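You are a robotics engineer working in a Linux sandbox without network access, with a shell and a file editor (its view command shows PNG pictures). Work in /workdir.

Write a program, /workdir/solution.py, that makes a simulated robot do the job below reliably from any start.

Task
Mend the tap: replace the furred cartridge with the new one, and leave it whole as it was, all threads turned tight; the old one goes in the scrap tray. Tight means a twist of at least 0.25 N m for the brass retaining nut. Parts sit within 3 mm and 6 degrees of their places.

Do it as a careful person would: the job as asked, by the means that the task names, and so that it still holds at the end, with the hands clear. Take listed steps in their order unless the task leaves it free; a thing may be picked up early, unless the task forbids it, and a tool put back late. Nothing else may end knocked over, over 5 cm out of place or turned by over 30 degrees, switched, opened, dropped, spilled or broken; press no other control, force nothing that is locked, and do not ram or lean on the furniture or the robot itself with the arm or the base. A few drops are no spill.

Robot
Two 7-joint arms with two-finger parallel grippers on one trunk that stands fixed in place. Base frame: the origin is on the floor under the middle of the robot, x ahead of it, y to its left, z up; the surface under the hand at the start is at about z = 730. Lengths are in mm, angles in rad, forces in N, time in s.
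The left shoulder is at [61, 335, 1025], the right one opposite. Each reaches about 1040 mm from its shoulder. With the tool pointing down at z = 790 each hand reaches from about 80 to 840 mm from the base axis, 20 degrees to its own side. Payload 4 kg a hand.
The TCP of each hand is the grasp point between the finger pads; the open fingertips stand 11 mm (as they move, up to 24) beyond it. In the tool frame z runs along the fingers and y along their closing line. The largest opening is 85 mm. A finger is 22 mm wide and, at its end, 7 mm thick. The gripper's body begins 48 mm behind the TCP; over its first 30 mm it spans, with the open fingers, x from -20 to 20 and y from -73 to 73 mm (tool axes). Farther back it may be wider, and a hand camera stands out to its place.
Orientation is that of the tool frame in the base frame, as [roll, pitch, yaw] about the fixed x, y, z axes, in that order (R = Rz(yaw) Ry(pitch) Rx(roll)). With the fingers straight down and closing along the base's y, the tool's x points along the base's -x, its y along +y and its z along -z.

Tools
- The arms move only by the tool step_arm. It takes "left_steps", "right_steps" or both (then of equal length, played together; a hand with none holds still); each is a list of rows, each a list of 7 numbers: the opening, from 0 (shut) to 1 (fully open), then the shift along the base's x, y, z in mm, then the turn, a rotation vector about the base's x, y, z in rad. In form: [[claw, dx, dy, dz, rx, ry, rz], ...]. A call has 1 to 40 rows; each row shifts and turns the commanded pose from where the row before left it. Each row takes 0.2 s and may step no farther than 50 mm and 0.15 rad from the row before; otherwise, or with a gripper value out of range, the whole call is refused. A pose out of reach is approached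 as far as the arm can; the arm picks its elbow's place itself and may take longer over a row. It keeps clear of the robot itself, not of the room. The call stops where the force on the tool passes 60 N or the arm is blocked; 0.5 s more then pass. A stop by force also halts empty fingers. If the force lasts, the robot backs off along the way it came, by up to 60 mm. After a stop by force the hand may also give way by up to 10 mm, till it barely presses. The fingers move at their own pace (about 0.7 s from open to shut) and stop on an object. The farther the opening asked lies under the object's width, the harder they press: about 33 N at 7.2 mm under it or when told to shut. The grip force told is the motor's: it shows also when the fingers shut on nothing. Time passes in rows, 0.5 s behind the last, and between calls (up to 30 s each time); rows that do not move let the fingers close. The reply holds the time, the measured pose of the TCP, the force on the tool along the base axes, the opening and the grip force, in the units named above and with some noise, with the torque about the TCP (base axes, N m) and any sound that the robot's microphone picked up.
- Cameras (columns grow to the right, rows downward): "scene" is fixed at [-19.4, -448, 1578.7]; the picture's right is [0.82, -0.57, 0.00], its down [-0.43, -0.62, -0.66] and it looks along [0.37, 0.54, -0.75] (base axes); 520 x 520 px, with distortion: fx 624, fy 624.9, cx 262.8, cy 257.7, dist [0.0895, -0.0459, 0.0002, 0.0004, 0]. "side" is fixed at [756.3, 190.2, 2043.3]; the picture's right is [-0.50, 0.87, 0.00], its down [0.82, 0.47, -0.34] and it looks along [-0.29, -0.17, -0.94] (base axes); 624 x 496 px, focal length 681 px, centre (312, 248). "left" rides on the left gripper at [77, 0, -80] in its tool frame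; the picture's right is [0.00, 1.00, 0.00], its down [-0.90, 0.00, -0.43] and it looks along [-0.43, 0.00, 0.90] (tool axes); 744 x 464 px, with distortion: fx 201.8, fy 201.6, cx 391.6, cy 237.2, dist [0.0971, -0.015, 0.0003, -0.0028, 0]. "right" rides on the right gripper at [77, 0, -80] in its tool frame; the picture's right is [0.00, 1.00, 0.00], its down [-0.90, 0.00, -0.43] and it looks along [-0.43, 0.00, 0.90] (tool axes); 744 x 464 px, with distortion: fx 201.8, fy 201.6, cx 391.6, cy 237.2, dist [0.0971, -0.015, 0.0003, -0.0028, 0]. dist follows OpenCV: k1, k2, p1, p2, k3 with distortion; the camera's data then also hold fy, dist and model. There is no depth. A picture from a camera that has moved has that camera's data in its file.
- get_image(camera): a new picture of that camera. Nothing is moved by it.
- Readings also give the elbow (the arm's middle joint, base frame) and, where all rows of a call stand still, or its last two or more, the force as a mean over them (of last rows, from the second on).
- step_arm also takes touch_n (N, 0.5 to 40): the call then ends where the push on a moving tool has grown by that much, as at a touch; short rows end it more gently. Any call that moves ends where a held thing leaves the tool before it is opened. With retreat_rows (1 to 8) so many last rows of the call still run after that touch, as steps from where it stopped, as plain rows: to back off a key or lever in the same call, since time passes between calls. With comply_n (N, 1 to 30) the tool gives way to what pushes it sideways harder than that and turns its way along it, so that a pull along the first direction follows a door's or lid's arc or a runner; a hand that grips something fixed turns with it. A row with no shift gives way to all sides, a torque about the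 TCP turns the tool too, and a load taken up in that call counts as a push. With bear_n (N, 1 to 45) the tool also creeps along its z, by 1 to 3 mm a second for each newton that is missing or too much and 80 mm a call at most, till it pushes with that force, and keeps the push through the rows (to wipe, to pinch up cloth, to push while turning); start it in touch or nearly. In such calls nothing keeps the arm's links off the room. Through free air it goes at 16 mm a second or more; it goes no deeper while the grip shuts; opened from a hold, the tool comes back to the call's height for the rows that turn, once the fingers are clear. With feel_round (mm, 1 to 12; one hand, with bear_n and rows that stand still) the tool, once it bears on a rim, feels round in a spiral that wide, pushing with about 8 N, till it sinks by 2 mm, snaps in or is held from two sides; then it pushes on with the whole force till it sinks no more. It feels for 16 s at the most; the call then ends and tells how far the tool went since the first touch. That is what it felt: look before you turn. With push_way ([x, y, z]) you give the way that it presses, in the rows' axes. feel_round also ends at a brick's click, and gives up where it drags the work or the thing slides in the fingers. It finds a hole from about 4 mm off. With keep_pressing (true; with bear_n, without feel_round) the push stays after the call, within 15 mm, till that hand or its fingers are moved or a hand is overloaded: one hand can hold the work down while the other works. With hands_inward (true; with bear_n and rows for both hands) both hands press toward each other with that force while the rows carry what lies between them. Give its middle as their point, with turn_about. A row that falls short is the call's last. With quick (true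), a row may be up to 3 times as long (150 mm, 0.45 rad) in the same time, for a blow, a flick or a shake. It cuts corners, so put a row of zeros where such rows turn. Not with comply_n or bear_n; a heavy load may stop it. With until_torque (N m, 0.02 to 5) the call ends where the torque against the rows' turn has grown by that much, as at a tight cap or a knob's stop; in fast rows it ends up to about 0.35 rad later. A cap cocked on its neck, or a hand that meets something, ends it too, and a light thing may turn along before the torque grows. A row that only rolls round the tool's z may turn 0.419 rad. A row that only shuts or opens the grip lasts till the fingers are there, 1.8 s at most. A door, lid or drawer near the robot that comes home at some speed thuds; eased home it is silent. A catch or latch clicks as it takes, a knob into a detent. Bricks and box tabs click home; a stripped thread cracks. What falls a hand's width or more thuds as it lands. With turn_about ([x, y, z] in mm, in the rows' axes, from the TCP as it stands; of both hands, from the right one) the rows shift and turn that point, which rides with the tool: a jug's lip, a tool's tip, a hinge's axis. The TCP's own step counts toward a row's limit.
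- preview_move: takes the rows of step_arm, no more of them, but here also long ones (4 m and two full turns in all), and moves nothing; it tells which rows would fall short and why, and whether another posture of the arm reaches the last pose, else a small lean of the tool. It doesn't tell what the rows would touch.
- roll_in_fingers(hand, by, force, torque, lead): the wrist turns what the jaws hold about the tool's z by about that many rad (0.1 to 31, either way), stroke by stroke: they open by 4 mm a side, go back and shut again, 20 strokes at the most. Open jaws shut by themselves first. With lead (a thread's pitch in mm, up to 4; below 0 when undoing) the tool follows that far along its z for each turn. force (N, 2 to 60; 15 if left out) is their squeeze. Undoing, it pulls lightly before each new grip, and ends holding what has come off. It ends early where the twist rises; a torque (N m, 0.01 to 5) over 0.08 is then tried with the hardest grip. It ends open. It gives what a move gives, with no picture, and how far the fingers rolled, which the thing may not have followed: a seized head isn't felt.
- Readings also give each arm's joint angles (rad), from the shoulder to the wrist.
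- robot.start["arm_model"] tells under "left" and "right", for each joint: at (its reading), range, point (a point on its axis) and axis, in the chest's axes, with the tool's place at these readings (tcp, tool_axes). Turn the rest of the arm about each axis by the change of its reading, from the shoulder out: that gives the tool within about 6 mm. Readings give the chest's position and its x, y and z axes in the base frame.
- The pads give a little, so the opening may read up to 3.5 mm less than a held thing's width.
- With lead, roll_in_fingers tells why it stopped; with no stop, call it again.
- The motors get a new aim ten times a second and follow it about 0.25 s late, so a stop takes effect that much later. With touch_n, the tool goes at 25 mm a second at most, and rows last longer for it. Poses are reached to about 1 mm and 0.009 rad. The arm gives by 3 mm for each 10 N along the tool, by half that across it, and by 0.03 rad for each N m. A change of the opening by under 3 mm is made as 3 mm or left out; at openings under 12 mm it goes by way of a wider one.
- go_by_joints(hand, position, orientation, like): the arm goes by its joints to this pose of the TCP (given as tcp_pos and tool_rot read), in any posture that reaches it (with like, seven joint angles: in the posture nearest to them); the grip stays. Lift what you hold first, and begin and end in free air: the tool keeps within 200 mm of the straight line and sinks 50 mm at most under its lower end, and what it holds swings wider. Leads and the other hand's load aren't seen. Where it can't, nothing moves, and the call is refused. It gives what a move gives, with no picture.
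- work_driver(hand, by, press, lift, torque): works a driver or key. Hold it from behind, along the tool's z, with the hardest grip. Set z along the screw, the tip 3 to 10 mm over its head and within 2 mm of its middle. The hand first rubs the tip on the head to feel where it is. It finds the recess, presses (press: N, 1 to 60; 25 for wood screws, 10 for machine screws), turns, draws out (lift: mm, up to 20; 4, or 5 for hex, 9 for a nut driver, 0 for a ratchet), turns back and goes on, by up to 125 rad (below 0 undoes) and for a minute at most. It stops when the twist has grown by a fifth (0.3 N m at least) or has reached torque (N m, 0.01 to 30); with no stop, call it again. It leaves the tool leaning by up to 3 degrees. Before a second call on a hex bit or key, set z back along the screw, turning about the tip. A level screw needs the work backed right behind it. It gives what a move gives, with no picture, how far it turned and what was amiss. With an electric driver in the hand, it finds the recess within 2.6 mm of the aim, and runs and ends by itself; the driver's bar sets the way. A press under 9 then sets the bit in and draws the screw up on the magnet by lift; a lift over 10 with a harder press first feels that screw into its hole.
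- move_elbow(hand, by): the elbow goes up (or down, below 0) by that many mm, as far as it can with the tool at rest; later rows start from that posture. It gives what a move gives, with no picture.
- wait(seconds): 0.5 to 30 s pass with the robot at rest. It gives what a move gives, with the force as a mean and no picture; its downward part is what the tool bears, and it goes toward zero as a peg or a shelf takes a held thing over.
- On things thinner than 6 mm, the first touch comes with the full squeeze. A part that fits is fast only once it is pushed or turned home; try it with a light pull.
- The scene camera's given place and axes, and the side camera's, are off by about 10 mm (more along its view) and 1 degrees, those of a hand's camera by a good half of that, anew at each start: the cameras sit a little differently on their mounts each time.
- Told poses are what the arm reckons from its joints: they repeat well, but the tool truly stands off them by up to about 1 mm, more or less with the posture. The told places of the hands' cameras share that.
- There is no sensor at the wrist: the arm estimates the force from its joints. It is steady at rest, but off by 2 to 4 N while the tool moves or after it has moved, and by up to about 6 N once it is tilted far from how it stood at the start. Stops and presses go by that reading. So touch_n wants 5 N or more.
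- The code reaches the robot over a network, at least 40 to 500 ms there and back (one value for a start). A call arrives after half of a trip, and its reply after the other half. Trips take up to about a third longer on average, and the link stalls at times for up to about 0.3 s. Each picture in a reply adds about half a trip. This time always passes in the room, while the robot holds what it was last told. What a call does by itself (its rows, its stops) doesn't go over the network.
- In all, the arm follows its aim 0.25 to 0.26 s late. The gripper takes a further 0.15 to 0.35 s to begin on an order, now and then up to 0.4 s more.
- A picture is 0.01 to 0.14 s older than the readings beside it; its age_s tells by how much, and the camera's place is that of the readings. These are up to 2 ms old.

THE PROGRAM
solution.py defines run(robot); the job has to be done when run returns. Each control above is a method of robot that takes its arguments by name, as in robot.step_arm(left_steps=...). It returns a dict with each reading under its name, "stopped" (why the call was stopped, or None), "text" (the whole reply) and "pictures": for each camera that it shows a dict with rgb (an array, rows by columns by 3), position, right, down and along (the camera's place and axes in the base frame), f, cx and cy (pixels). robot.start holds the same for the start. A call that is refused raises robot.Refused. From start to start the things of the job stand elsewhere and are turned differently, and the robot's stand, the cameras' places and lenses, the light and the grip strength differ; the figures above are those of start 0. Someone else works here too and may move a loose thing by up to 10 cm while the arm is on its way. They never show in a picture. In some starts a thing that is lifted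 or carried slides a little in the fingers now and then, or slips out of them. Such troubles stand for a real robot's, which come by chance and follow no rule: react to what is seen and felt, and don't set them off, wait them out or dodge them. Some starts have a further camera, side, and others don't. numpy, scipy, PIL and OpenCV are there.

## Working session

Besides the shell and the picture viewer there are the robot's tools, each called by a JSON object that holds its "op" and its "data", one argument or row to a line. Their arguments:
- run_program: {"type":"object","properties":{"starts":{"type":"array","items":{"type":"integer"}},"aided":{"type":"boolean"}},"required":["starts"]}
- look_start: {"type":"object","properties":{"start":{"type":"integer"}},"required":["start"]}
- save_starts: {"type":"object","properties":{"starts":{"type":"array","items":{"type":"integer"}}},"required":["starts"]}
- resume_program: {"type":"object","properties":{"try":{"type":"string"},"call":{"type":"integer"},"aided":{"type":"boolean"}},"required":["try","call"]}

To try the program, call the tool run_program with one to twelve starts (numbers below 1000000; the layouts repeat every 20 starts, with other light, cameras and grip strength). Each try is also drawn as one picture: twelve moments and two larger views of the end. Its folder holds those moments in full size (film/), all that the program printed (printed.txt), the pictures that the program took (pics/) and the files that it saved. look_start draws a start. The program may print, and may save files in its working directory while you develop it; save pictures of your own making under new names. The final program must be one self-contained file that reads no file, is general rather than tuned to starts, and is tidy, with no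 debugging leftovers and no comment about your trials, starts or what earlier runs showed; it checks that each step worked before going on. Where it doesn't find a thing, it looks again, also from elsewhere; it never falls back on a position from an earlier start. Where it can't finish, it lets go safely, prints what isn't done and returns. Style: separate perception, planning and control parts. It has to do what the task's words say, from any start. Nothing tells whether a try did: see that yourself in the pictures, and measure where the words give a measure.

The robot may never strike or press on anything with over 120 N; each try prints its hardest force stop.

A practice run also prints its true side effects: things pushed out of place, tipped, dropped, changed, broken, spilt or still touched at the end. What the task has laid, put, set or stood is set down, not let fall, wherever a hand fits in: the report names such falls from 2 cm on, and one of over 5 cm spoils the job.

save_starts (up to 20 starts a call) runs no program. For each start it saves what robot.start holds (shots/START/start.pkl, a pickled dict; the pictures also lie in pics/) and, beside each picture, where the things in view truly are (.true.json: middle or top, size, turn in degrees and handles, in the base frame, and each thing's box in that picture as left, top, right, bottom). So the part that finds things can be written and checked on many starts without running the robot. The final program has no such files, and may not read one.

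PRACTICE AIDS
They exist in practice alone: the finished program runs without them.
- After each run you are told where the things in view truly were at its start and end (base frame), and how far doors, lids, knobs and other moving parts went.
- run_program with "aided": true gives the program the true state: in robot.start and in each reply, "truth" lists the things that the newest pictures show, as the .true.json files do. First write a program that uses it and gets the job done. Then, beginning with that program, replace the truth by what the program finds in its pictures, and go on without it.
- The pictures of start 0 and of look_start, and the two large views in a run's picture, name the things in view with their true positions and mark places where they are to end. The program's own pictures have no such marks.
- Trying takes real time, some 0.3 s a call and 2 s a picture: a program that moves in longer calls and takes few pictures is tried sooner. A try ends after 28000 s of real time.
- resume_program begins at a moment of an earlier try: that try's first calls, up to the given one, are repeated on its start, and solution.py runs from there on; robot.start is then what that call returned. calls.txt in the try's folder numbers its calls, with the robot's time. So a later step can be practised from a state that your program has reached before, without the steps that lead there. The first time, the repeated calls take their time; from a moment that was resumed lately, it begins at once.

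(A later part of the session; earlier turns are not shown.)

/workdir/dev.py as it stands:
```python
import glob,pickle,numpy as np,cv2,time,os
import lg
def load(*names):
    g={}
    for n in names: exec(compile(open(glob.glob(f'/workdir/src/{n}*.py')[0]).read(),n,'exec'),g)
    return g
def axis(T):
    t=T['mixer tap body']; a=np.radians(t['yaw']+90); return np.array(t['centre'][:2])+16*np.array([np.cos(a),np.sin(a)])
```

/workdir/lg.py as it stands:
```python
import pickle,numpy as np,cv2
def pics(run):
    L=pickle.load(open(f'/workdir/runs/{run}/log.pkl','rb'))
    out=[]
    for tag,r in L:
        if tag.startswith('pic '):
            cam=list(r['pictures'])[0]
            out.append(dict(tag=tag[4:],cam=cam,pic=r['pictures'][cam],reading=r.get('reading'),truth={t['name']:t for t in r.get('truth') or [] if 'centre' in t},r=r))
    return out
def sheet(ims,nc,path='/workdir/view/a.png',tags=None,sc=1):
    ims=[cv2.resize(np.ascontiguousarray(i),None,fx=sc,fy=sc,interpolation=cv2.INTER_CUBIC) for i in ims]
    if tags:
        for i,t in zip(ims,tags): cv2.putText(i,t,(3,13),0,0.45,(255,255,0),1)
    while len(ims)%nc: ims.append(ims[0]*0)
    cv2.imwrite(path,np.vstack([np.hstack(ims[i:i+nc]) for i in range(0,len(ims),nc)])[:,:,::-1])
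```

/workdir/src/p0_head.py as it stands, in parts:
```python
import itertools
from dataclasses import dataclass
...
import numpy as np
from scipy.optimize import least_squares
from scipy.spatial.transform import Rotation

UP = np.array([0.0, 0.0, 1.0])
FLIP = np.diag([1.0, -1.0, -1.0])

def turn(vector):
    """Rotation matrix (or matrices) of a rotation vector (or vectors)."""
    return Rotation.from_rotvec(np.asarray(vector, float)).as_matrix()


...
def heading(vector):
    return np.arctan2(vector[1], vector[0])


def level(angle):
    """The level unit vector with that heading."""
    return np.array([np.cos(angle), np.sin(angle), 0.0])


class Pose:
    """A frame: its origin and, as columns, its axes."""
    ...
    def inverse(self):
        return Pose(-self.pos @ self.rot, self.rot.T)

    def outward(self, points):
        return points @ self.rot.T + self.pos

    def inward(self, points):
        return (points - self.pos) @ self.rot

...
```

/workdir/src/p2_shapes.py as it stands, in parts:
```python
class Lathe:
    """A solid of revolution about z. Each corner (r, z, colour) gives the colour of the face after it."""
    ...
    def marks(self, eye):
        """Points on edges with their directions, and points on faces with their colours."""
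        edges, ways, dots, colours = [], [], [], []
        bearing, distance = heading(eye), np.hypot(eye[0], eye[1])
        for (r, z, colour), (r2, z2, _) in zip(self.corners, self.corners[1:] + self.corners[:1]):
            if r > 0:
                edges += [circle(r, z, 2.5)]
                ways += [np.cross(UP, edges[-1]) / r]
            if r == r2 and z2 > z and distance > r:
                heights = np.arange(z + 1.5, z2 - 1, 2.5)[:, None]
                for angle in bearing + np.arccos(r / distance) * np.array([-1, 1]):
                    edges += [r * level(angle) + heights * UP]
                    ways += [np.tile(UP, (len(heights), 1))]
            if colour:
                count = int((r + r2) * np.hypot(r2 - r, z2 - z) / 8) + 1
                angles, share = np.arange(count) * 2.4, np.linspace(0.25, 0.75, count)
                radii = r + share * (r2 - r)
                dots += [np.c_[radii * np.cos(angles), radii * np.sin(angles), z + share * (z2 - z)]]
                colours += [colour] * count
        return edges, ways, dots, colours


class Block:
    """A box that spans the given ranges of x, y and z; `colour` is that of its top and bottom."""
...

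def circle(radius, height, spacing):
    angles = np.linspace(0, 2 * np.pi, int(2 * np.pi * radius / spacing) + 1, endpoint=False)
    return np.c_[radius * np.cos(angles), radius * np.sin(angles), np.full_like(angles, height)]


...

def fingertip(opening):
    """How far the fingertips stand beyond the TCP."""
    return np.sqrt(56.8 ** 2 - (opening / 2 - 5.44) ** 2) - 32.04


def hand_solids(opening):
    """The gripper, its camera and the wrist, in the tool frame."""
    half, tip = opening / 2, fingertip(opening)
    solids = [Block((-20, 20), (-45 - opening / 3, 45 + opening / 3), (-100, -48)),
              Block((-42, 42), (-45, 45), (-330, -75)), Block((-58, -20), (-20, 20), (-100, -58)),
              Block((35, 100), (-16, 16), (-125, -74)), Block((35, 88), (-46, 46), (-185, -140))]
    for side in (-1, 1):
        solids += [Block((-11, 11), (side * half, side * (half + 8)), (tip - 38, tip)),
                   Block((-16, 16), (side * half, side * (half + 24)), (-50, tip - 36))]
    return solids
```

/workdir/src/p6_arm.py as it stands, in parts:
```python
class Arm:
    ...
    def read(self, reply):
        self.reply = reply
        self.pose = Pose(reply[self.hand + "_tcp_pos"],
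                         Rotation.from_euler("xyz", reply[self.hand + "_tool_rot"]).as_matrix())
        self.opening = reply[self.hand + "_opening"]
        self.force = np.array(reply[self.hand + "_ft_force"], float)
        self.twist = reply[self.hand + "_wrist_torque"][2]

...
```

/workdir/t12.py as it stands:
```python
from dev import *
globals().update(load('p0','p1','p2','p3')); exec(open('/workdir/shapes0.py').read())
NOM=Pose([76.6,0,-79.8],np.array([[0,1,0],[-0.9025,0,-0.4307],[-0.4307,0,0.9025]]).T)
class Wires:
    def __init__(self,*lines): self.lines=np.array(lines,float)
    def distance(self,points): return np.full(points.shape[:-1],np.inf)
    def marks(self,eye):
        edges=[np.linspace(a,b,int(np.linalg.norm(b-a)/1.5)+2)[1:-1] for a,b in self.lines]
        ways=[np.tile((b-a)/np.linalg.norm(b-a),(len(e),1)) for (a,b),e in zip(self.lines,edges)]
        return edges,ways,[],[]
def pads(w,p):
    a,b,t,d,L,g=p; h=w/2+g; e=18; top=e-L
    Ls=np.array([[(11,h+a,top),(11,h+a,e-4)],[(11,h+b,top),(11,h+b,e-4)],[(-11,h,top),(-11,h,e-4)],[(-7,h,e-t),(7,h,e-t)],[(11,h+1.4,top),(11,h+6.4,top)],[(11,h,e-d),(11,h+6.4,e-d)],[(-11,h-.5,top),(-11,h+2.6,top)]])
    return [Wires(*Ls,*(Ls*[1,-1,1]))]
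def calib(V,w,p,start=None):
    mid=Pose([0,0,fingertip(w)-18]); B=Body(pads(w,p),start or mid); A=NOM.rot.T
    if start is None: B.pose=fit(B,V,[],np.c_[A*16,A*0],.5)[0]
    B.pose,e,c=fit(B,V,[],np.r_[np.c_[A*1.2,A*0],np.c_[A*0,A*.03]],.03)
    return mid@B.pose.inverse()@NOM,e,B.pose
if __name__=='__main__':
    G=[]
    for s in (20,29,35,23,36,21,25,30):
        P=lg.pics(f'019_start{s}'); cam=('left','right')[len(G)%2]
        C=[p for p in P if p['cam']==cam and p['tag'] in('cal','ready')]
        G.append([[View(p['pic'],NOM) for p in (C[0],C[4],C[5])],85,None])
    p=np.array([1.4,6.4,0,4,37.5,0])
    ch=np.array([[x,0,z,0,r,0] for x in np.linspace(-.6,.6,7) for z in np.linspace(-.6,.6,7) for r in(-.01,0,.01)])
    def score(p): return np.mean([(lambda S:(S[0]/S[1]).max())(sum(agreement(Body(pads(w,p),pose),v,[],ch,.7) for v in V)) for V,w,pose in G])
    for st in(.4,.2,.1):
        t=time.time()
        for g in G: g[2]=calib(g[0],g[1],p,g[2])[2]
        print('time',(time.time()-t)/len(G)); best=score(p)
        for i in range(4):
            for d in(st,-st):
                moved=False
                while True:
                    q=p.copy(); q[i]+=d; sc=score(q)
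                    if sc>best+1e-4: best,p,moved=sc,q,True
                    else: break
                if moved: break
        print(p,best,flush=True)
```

```bash
cd /workdir; tail -7 o1.txt; pkill -f t6.py
cat > src/p1_camera.py <<'E'
# Brightness, red against green and blue against green (logarithms, the table's wood being 0): mean, spread.
COLOURS = {
    "wood": ((0.0, 0.0, 0.0), (0.6, 0.07, 0.07)),
    "board": ((0.25, -0.03, -0.11), (0.25, 0.04, 0.05)),
    "grey": ((0.3, -0.22, 0.22), (0.7, 0.08, 0.08)),
    "black": ((-1.3, -0.18, 0.18), (0.45, 0.14, 0.14)),
    "red": ((-1.0, 0.65, 0.12), (0.7, 0.25, 0.15)),
    "blue": ((-0.5, -0.5, 0.58), (0.7, 0.16, 0.18)),
    "brass": ((-0.2, 0.05, -0.6), (0.9, 0.2, 0.25)),
    "olive": ((-0.5, -0.11, -0.08), (0.5, 0.06, 0.08)),
}


class View:
    """One picture with its lens, the camera's pose, the table's colour in it and what hides part of it."""

    def __init__(self, picture, camera, wood=None, cover=()):
        self.camera, self.eye, self.wood, self.cover = camera, camera.pos, wood, list(cover)
        self.rgb, self.layers = picture["rgb"].astype(np.float32), {}
        self.focal = np.array([picture["f"], picture.get("fy", picture["f"])])
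        self.centre = np.array([picture["cx"], picture["cy"]])
        self.dist = np.array(picture.get("dist", np.zeros(5)), float)

    def project(self, points):
        """Pixels (column, row) of points; what is out of sight lands far outside."""
        inner = self.camera.inward(points)
        depth = np.maximum(inner[..., 2], 1e-3)
        x, y = inner[..., 0] / depth, inner[..., 1] / depth
        r2 = x * x + y * y
        k1, k2, p1, p2, k3 = self.dist
        gain = 1 + r2 * (k1 + r2 * (k2 + r2 * k3))
        u = x * gain + 2 * p1 * x * y + p2 * (r2 + 2 * x * x)
        v = y * gain + 2 * p2 * x * y + p1 * (r2 + 2 * y * y)
        pixels = np.stack([u, v], -1) * self.focal + self.centre
        pixels[r2 > 4.5] = -1e4
        return pixels

    def shows(self, points, cover):
        """Which points lie in the picture and behind none of those bodies."""
        pixels = self.project(points)
        seen = np.all((pixels > 0) & (pixels < np.array(self.rgb.shape[1::-1]) - 1), -1)
        way = np.linalg.norm(self.eye - points, axis=-1)
        rays, gone = (self.eye - points) / way[..., None], np.ones_like(way)
        while np.any(busy := seen & (gone < way - 25)):
            free = distance(points[busy] + rays[busy] * gone[busy, None], cover + self.cover)
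            seen[busy] = free > -0.3
            gone[busy] += np.maximum(free, 0.7 + 0.1 * gone[busy])
        return seen

    def layer(self, kind, blur=0.0):
        """A picture of how well each pixel has a colour, is "speckled", or lies on "edges" (by doubled angle)."""
        if (kind, blur) in self.layers:
            return self.layers[kind, blur]
        if blur:
            layer = smooth(self.layer(kind), blur)
        elif kind in COLOURS:
            tones = np.log((smooth(self.rgb, 0.6) + 6) / (self.wood + 6))
            mean, spread = COLOURS[kind]
            off = (tones @ np.array([[0, 1, 0], [1, -1, -1], [0, 0, 1]]) - mean) / spread
            layer = 1 / (1 + (np.sum(off ** 2, 2) / 4) ** 2)
        else:
            tones = smooth(np.log(self.rgb + 30), 0.6)
            across, down = (cv2.Sobel(tones, -1, *way, scale=1 / 8) for way in ((1, 0), (0, 1)))
            edges = np.dstack([(across ** 2 - down ** 2).sum(2), 2 * (across * down).sum(2)])
            energy = smooth((across ** 2 + down ** 2).sum(2), 2.5)
            if kind == "edges":
                layer = edges / (2 * energy + 0.002)[..., None]
            else:
                corners = energy - np.linalg.norm(smooth(edges, 2.5), axis=2)
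                layer = self.layer("grey") * corners / (corners + 0.005)
        self.layers[kind, blur] = layer.astype(np.float32)
        return self.layers[kind, blur]

    def sample(self, image, points):
        """The values of an image where a two-dimensional array of points is seen; 0 outside."""
        return cv2.remap(image, self.project(points).astype(np.float32), None, cv2.INTER_LINEAR)


def smooth(image, blur):
    return cv2.GaussianBlur(image, (0, 0), blur)
E
cat > src/p3_fit.py <<'E'
def shifts(reach, axes=np.eye(3)[:2]):
    """Freedoms of a fit: shifts along these axes, by default the level ones."""
    return [np.r_[axis * reach, 0, 0, 0] for axis in axes]


def turns(reach, axes=(UP,)):
    """Freedoms of a fit: turns about these axes, by default the upright one."""
    return [np.r_[0, 0, 0, axis * reach] for axis in axes]


def agreement(body, view, cover, changes, blur):
    """How well the picture shows the body after each small change (shift, turn about its middle).

    Returns the sums over its edge points and over its face points, each with the weight of these points.
    """
    edges, ways, dots, colours = body.marks(view.eye)
    on_edge, on_face = np.split(view.shows(np.r_[edges, dots], cover + [body]), [len(edges)])
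    rots, middle = turn(changes[:, 3:]).transpose(0, 2, 1), body.middle()

    def sample(kind, points):
        return view.sample(view.layer(kind, blur), (points - middle) @ rots + (middle + changes[:, None, :3]))

    sums = np.zeros((4, len(changes)))
    if on_edge.any():
        edges, ways = edges[on_edge], ways[on_edge]
        run = view.project(edges + ways) - view.project(edges)
        weights, angles = np.minimum(np.linalg.norm(run, axis=1), 1), 2 * np.arctan2(run[:, 1], run[:, 0])
        found = sample("edges", edges)
        sums[0] = -found[..., 0] @ (weights * np.cos(angles)) - found[..., 1] @ (weights * np.sin(angles))
        sums[1] = weights.sum()
    for colour in set(colours[on_face]):
        found = sample(colour, dots[on_face & (colours == colour)])
        sums[2] += found.sum(1)
        sums[3] += found.shape[1]
    return sums


@dataclass
class Match:
    """A body as fitted to pictures, and how well its edges and its colours agree with them."""
    body: Body
    edges: float
    colours: float

    @property
    def score(self):
        return self.edges + 0.3 * self.colours


def fit(body, views, cover, freedoms, finest=0.1):
    """Search from coarse to fine for the pose near the body's own that the pictures bear out best.

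    Each freedom is the largest change that is tried at first, either way; `finest` is the last step in mm.
    """
    freedoms = np.array(freedoms)
    count = 3 if len(freedoms) < 4 else 2
    grid = np.array(list(itertools.product(np.arange(-count, count + 1) / count, repeat=len(freedoms))))
    while True:
        changes, step = grid @ freedoms, np.linalg.norm(freedoms[:, :3], axis=1).max() / count
        sums = 0
        for view in views:
            pixels = step * view.focal[0] / np.linalg.norm(view.eye - body.middle())
            sums = sums + agreement(body, view, cover, changes, 0.7 * 2 ** max(0, round(np.log2(pixels))))
        edges, colours = sums[0] / (sums[1] + 10), sums[2] / (sums[3] + 3)
        best = np.argmax(Match(body, edges, colours).score - 1e-4 * np.sum(grid ** 2, 1))
        rot, middle = turn(changes[best, 3:]), body.middle()
        body = body.at(Pose(middle + changes[best, :3] - rot @ middle, rot) @ body.pose)
        if step < finest:
            return Match(body, edges[best], colours[best])
        freedoms = freedoms / 2
E
python3 - <<'E'
s=open('/workdir/src/p2_shapes.py').read()
a=s.index('def circle('); b=s.index('def fingertip(')
s=s[:a]+'''class Wires:
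    """Straight edges without a solid."""

    def __init__(self, lines):
        self.lines = lines

    def distance(self, points):
        return np.full(points.shape[:-1], np.inf)

    def skin(self):
        return self.lines.reshape(-1, 3)

    def marks(self, eye):
        edges = [np.linspace(a, b, int(np.linalg.norm(b - a) / 1.5) + 2)[1:-1] for a, b in self.lines]
        ways = [np.tile((b - a) / np.linalg.norm(b - a), (len(line), 1)) for (a, b), line in zip(self.lines, edges)]
        return edges, ways, [], []


def circle(radius, height, spacing):
    angles = np.linspace(0, 2 * np.pi, int(2 * np.pi * radius / spacing) + 1, endpoint=False)
    return np.c_[radius * np.cos(angles), radius * np.sin(angles), np.full_like(angles, height)]


def level_grid(xs, ys, height):
    x, y = np.meshgrid(xs, ys, indexing="ij")
    return np.stack([x, y, np.full_like(x, height)], -1)


class Body:
    """Solids at a pose."""

    def __init__(self, *solids):
        self.solids, self.pose = solids, Pose()
        self.points = np.concatenate([solid.skin() for solid in solids])

    def at(self, pose):
        moved = copy.copy(self)
        moved.pose = pose
        return moved

    def distance(self, points):
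        inner = self.pose.inward(points)
        return np.min([solid.distance(inner) for solid in self.solids], 0)

    def skin(self):
        return self.pose.outward(self.points)

    def middle(self):
        return self.pose.outward(self.points.mean(0))

    def marks(self, eye):
        """Points on edges with their directions, and points on faces with their colours."""
        edges, ways, dots, colours = [], [], [np.zeros((0, 3))], []
        for solid in self.solids:
            for whole, share in zip((edges, ways, dots, colours), solid.marks(self.pose.inward(eye))):
                whole += share
        return (self.pose.outward(np.concatenate(edges)), np.concatenate(ways) @ self.pose.rot.T,
                self.pose.outward(np.concatenate(dots)), np.array(colours))


def distance(points, bodies):
    return np.min([body.distance(points) for body in bodies], 0)


'''+s[b:]
s=s.replace('''        """Points on edges with their directions, and points on faces with their colours."""
        edges, ways, dots, colours = [], [], [], []
        bearing, distance = heading(eye), np.hypot(eye[0], eye[1])''','''        edges, ways, dots, colours = [], [], [], []
        bearing, away = heading(eye), np.hypot(eye[0], eye[1])''').replace('distance > r','away > r').replace('r / distance','r / away')
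a=s.index('def hand_solids(')
s=s[:a]+'''def hand_body(opening):
    """The gripper, its camera and the wrist, in the tool frame."""
    half, tip = opening / 2, fingertip(opening)
    solids = [Block((-20, 20), (-45 - opening / 3, 45 + opening / 3), (-100, -48)),
              Block((-42, 42), (-45, 45), (-330, -75)), Block((-58, -20), (-20, 20), (-100, -58)),
              Block((35, 100), (-16, 16), (-125, -74)), Block((35, 88), (-46, 46), (-185, -140))]
    for side in (-1, 1):
        solids += [Block((-11, 11), (side * half, side * (half + 7)), (tip - 38, tip)),
                   Block((-16, 16), (side * half, side * (half + 24)), (-50, tip - 36))]
    return Body(*solids)


def finger_edges():
    """The edges of the wide open fingers that the hand's camera sees."""
    lines = np.array([[(11, 1.35, -37.5), (11, 1.35, -4)], [(11, 6.45, -37.5), (11, 6.45, -4)],
                      [(-11, 0, -37.5), (-11, 0, -4)], [(-7, 0, -0.3), (7, 0, -0.3)],
                      [(11, 1.4, -37.5), (11, 6.4, -37.5)], [(11, 0, -3.8), (11, 6.4, -3.8)],
                      [(-11, -0.5, -37.5), (-11, 2.6, -37.5)]]) + [0, OPEN / 2, fingertip(OPEN)]
    return Body(Wires(np.r_[lines, lines * [1, -1, 1]]))
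'''
open('/workdir/src/p2_shapes.py','w').write(s)
s=open('/workdir/src/p0_head.py').read()
s=s.replace('import itertools','import copy\nimport itertools').replace('from scipy.optimize import least_squares\n','').replace('FLIP = np','OPEN = 85.0\nFLIP = np')
open('/workdir/src/p0_head.py','w').write(s)
E
cat > shapes0.py <<'E'
def lathe(z,*c): return Lathe(*[(r,h+z,k) for r,h,k in c])
def mk(n,p):
    if n=='lever': return Body(Lathe((5,0,None),(p[0],0,None),(p[0],p[1],'grey'),(p[2],p[3],'grey'),(0,p[3],None),(0,14,None),(5,14,None)),Block((-p[4],-15),(-p[5],p[5]),(p[6],p[7]),'grey'))
    if n=='dome': return Body(Lathe((p[6],0,None),(p[0],0,None),(p[0],p[1],'grey'),(p[2],p[3],'grey'),(p[4],p[5],None),(p[4],p[5]-2,None),(p[2]-1.5,p[3]-2,None),(p[6],p[1]-1,None)))
    if n in('red','black'): return Body(Lathe((p[0],0,n),(p[1],0,n),(p[1],p[2],n),(p[0],p[2],n)))
    if n=='nut': return Body(Lathe((22.5,0,'brass'),(p[0],0,'brass'),(p[0],p[1],'brass'),(p[2],p[1],None),(p[2],p[3],'brass'),(22.5,p[3],'brass')))
    if n=='cart': return Body(Lathe((0,0,'blue'),(p[0],0,'blue'),(p[0],p[1],'blue'),(p[2],p[1],'grey'),(p[2],p[3],'grey'),(p[4],p[3],'brass'),(p[4],p[5],'brass'),(0,p[5],None)))
    if n=='old': return Body(Lathe(*[(r,z,'olive') for r,z in((0,0),(p[0],0),(p[0],p[1]),(p[2],p[1]),(p[2],p[3]),(p[4],p[3]),(p[4],p[5]),(0,p[5]))]))
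    if n=='tap': return Body(Block((-p[0],p[0]),(-p[0],p[0]),(0,p[1]),'speckled'),Lathe((0,20,None),(p[2],20,None),(p[2],p[3],'grey'),(p[4],p[3],None),(p[4],p[5],'brass'),(p[6],p[5],None),(p[6],72,None),(0,72,None)),Block((-p[7],-25),(-p[8],p[8]),(68,p[9]),'grey'))
    if n=='tray': return Body(Block((-p[0]+p[3],p[0]-p[3]),(-p[1]+p[3],p[1]-p[3]),(0,4),'grey'),*[Block((s*(p[0]-p[3]),s*p[0]),(-p[1],p[1]),(0,p[2])) for s in(-1,1)],*[Block((-p[0],p[0]),(s*(p[1]-p[3]),s*p[1]),(0,p[2])) for s in(-1,1)])
    if n=='board': return Body(Block((-p[0],p[0]),(-p[0],p[0]),(0,p[1]),'board'))
DIM={'lever':('chrome tap lever',[18.5,19.5,16,23.5,82,8.7,17.5,24]),'dome':('chrome dome cover',[29,32,24.5,39,13,45,27]),'red':('red limiter ring',[11.5,16,9]),'black':('black pressure ring',[11.75,17.3,7.5]),'nut':('brass retaining nut',[25,24.5,11.75,21]),'cart':('new cartridge',[17.5,36.5,11,59.5,4.5,79]),'old':('furred cartridge',[17.5,36.5,11,59.5,4.5,79]),
 'tap':('mixer tap body',[74.5,20,29,92,22,105,18.5,107,13,82]),'tray':('scrap tray',[65,55,28,3]),'board':('spares board',[50,8])}
SH={n:mk(k,p) for k,(n,p) in DIM.items()}
def tpose(t):
    n=t['name']; c=np.array(t['centre']); a=np.radians(t['yaw']+90)
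    if t['tilt']>3: return None
    off={'chrome tap lever':31.3,'mixer tap body':16}.get(n,0)
    if n in('scrap tray','spares board'): a-=np.pi/2
    return Pose(np.r_[c[:2]+off*level(a)[:2],t['foot_top_z'][0]],turn(UP*a))
def hand_of(p):
    r=p['reading']; h=p['cam']
    return hand_body(r[h+'_opening']).at(Pose(r[h+'_tcp_pos'],Rotation.from_euler('xyz',r[h+'_tool_rot']).as_matrix()))
E
cat > fx.py <<'E'
from dev import *
globals().update(load('p0','p1','p2','p3')); exec(open('/workdir/shapes0.py').read())
NOM=Pose([76.6,0,-79.8],np.array([[0,1,0],[-0.9025,0,-0.4307],[-0.4307,0,0.9025]]).T)
def calib(pics):
    V=[View(p,NOM) for p in pics]; A=NOM.rot.T
    m=fit(finger_edges(),V,[],shifts(18,A),.5); m=fit(m.body,V,[],shifts(1.2,A)+turns(.03,A),.04)
    return m.body.pose.inverse()@NOM,m.edges
try: M=pickle.load(open('/workdir/mounts2.pkl','rb'))
except Exception: M={}
def views(run):
    P=[p for p in lg.pics(run) if p['cam'] in('left','right')]; W={}; T={}
    for p in P:
        if (run,p['cam']) not in M:
            C=[q for q in P if q['tag'] in('cal','ready') and q['cam']==p['cam']]
            m,e=calib([C[i]['pic'] for i in (0,5)]); print(run,p['cam'],e); M[run,p['cam']]=(m.pos,m.rot); pickle.dump(M,open('/workdir/mounts2.pkl','wb'))
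        H=hand_of(p); v=View(p['pic'],H.pose@Pose(*M[run,p['cam']]),None,[H])
        if p['cam'] not in W:
            g=level_grid(np.arange(330,600,8.),np.arange(-450,450,8.),730)
            W[p['cam']]=np.median(v.sample(v.rgb,g)[v.shows(g,[])],0)
        v.wood=W[p['cam']]; p['view']=v; T.update(p['truth']); p['T']=dict(T)
    return P
def overlay(v,body,cover=[],half=48,sc=4,txt='',dots=True):
    e=body.marks(v.eye)[0]; px=v.project(e[v.shows(e,cover+[body])])
    c=np.round(v.project(body.middle()[None])[0]).astype(int).clip(-50,700)
    big=cv2.copyMakeBorder(v.rgb.astype(np.uint8),400,400,400,400,0)
    im=cv2.resize(big[c[1]-half+400:c[1]+half+400,c[0]-half+400:c[0]+half+400],None,fx=sc,fy=sc,interpolation=cv2.INTER_CUBIC)
    if dots:
        for q in (px-c+half+.5)*sc: 
            q=np.round(q-.5).astype(int)
            if 0<=q.min() and q.max()<len(im)-1: im[q[1]:q[1]+1+(sc>2),q[0]:q[0]+1+(sc>2)]=(0,255,0)
    cv2.putText(im,txt,(3,13),0,0.45,(255,255,0),1); return im
E
cat > t6.py <<'E'
from fx import *
import sys
PP={s:views(f'019_start{s}') for s in (20,29,35,23)}
for k in sys.argv[1:]:
    n,p=DIM[k]; p=np.array(p,float); G=[]
    for s,P in PP.items():
        sets=[['parked '+n,'before '+n],['seated '+n],['ontap '+n],['lifted '+n]]
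        if k=='tap': sets=[['parked furred cartridge','before new cartridge'],['ontap furred cartridge'],['seated new cartridge'],['ontap black pressure ring']]
        if k in('tray','board'): sets=[['ready'],['ontap red limiter ring'],['parked furred cartridge'],['before new cartridge']]
        for tags in sets:
            for cam in('left','right'):
                Q=[q for q in P if q['tag'] in tags and q['cam']==cam and n in q['truth'] and tpose(q['truth'][n])][:1]
                if Q:
                    t=tpose(Q[0]['truth'][n]); G.append([t,[q['view'] for q in Q],[SH[j].at(tpose(u)) for j,u in Q[0]['T'].items() if j in SH and j!=n and tpose(u) and np.linalg.norm(tpose(u).pos-t.pos)<150 and ('dome' not in j or k=='lever')],t])
    def score(p):
        sh=mk(k,p); ch=np.zeros((9,6)); ch[:,0]=np.linspace(-1,1,9); tot=0
        for pose,V,B,_ in G:
            S=sum(agreement(sh.at(pose),v,B,ch,0.7) for v in V); tot+=(S[0]/(S[1]+10)).max()
        return tot/len(G)
    for it,st in enumerate((1,.5,.25)):
        for g in G: g[0]=fit(mk(k,p).at(g[0]),g[1],g[2],shifts(1.5)+(turns(.03) if k in('lever','tap','tray','board') else [])).body.pose
        best=score(p)
        for i in range(len(p)):
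            for d in(st,-st):
                moved=False
                for rep in range(3):
                    q=p.copy(); q[i]+=d; sc=score(q)
                    if sc>best+1e-3: best,p,moved=sc,q,True
                    else: break
                if moved: break
    print(k,p,round(best,3),np.round(np.mean([g[0].pos-g[3].pos for g in G],0),2),flush=True)
E
export OMP_NUM_THREADS=1; python3 -c "
from fx import *
import glob
for r in sorted(glob.glob('runs/019*')+glob.glob('runs/020*')): views(r[5:])
" | awk '{printf "%s %s %.2f; ",$1,$2,$3}'; (python3 t6.py red black nut cart dome > o1.txt 2>&1 &) ; timeout 400 python3 t6.py lever tap tray board; cat o1.txt
```

```text
black [11.75 17.    8.  ] 0.519 [0.67 0.79 0.  ]
black [11.75 17.5   7.  ] 0.544 [0.68 0.79 0.  ]
black [11.75 17.5   6.75] 0.542 [0.28 0.82 0.  ]
nut [25. 24. 12. 21.] 0.602 [0.63 0.86 0.  ]
nut [25.  24.  11.5 21. ] 0.606 [0.26 0.87 0.  ]
nut [24.75 24.25 11.5  21.25] 0.611 [0.32 0.89 0.  ]
cart [17.5 36.  11.  60.   4.5 79. ] 0.67 [-0.25 -0.57  0.  ]
019_start20 right 1.03; 019_start20 left 0.94; 019_start21 right 0.98; 019_start21 left 0.89; 019_start23 right 0.98; 019_start23 left 1.03; 019_start24 right 1.02; 019_start24 left 1.06; 019_start25 right 1.01; 019_start25 left 1.01; 019_start29 right 1.00; 019_start29 left 1.06; 019_start30 right 1.03; 019_start30 left 1.05; 019_start32 right 1.05; 019_start32 left 1.08; 019_start33 right 0.87; 019_start33 left 1.06; 019_start35 right 0.97; 019_start35 left 1.00; 019_start36 right 0.94; 019_start36 left 0.88; 019_start37 right 0.97; 019_start37 left 1.01; 020_start24 right 0.98; 020_start24 left 0.98; 020_start26 right 0.91; 020_start26 left 0.94; 020_start32 right 0.97; 020_start32 left 1.02; 020_start37 right 0.91; 020_start37 left 0.97; 020_start43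 right 0.96; 020_start43 left 0.99; 020_start47 right 0.98; 020_start47 left 0.80; 020_start50 right 0.95; 020_start50 left 0.87; 020_start56 right 0.98; 020_start56 left 0.92; lever [18.5  19.5  16.   23.5  82.    8.95 17.5  24.  ] 0.653 [-0.22  0.37  0.  ]
tap [ 74.5  20.   28.   92.   19.  105.   19.5 107.   13.   82. ] 0.444 [0.19 0.48 0.  ]
tray [64.25 53.75 28.    1.25] 0.403 [0.98 1.11 0.  ]
board [49.5  8. ] 0.64 [-0.92 -0.25  0.  ]p2:24: RuntimeWarning: divide by zero encountered in scalar divide
```

```bash
cd /workdir; ls; ls src; wc -l src/*; cat o1.txt 2>/dev/null | head -50; ps aux | grep python | head
```

```text
__pycache__
aided1.py
aided2.py
aided3.py
chk.py
cols.pkl
dev.py
exp1.py
exp2.py
exp3_body.py
fx.py
lg.py
lib0.py
mont.py
mounts.pkl
mounts2.pkl
o1.txt
pics
runs
shapes0.py
shots
solution.py
src
start0
t1.py
t10.py
t11.py
t12.py
t13.py
t14.py
t2.py
t3.py
t4.py
t5.py
t6.py
t7.py
t8.py
t9.py
view
p0_head.py
p1_camera.py
p2_shapes.py
p3_fit.py
p6_arm.py
   70 src/p0_head.py
   80 src/p1_camera.py
  166 src/p2_shapes.py
   70 src/p3_fit.py
   81 src/p6_arm.py
  467 total
agent     3700  0.0  0.0   4320  2672 ?        S    01:51   0:00 grep python
```

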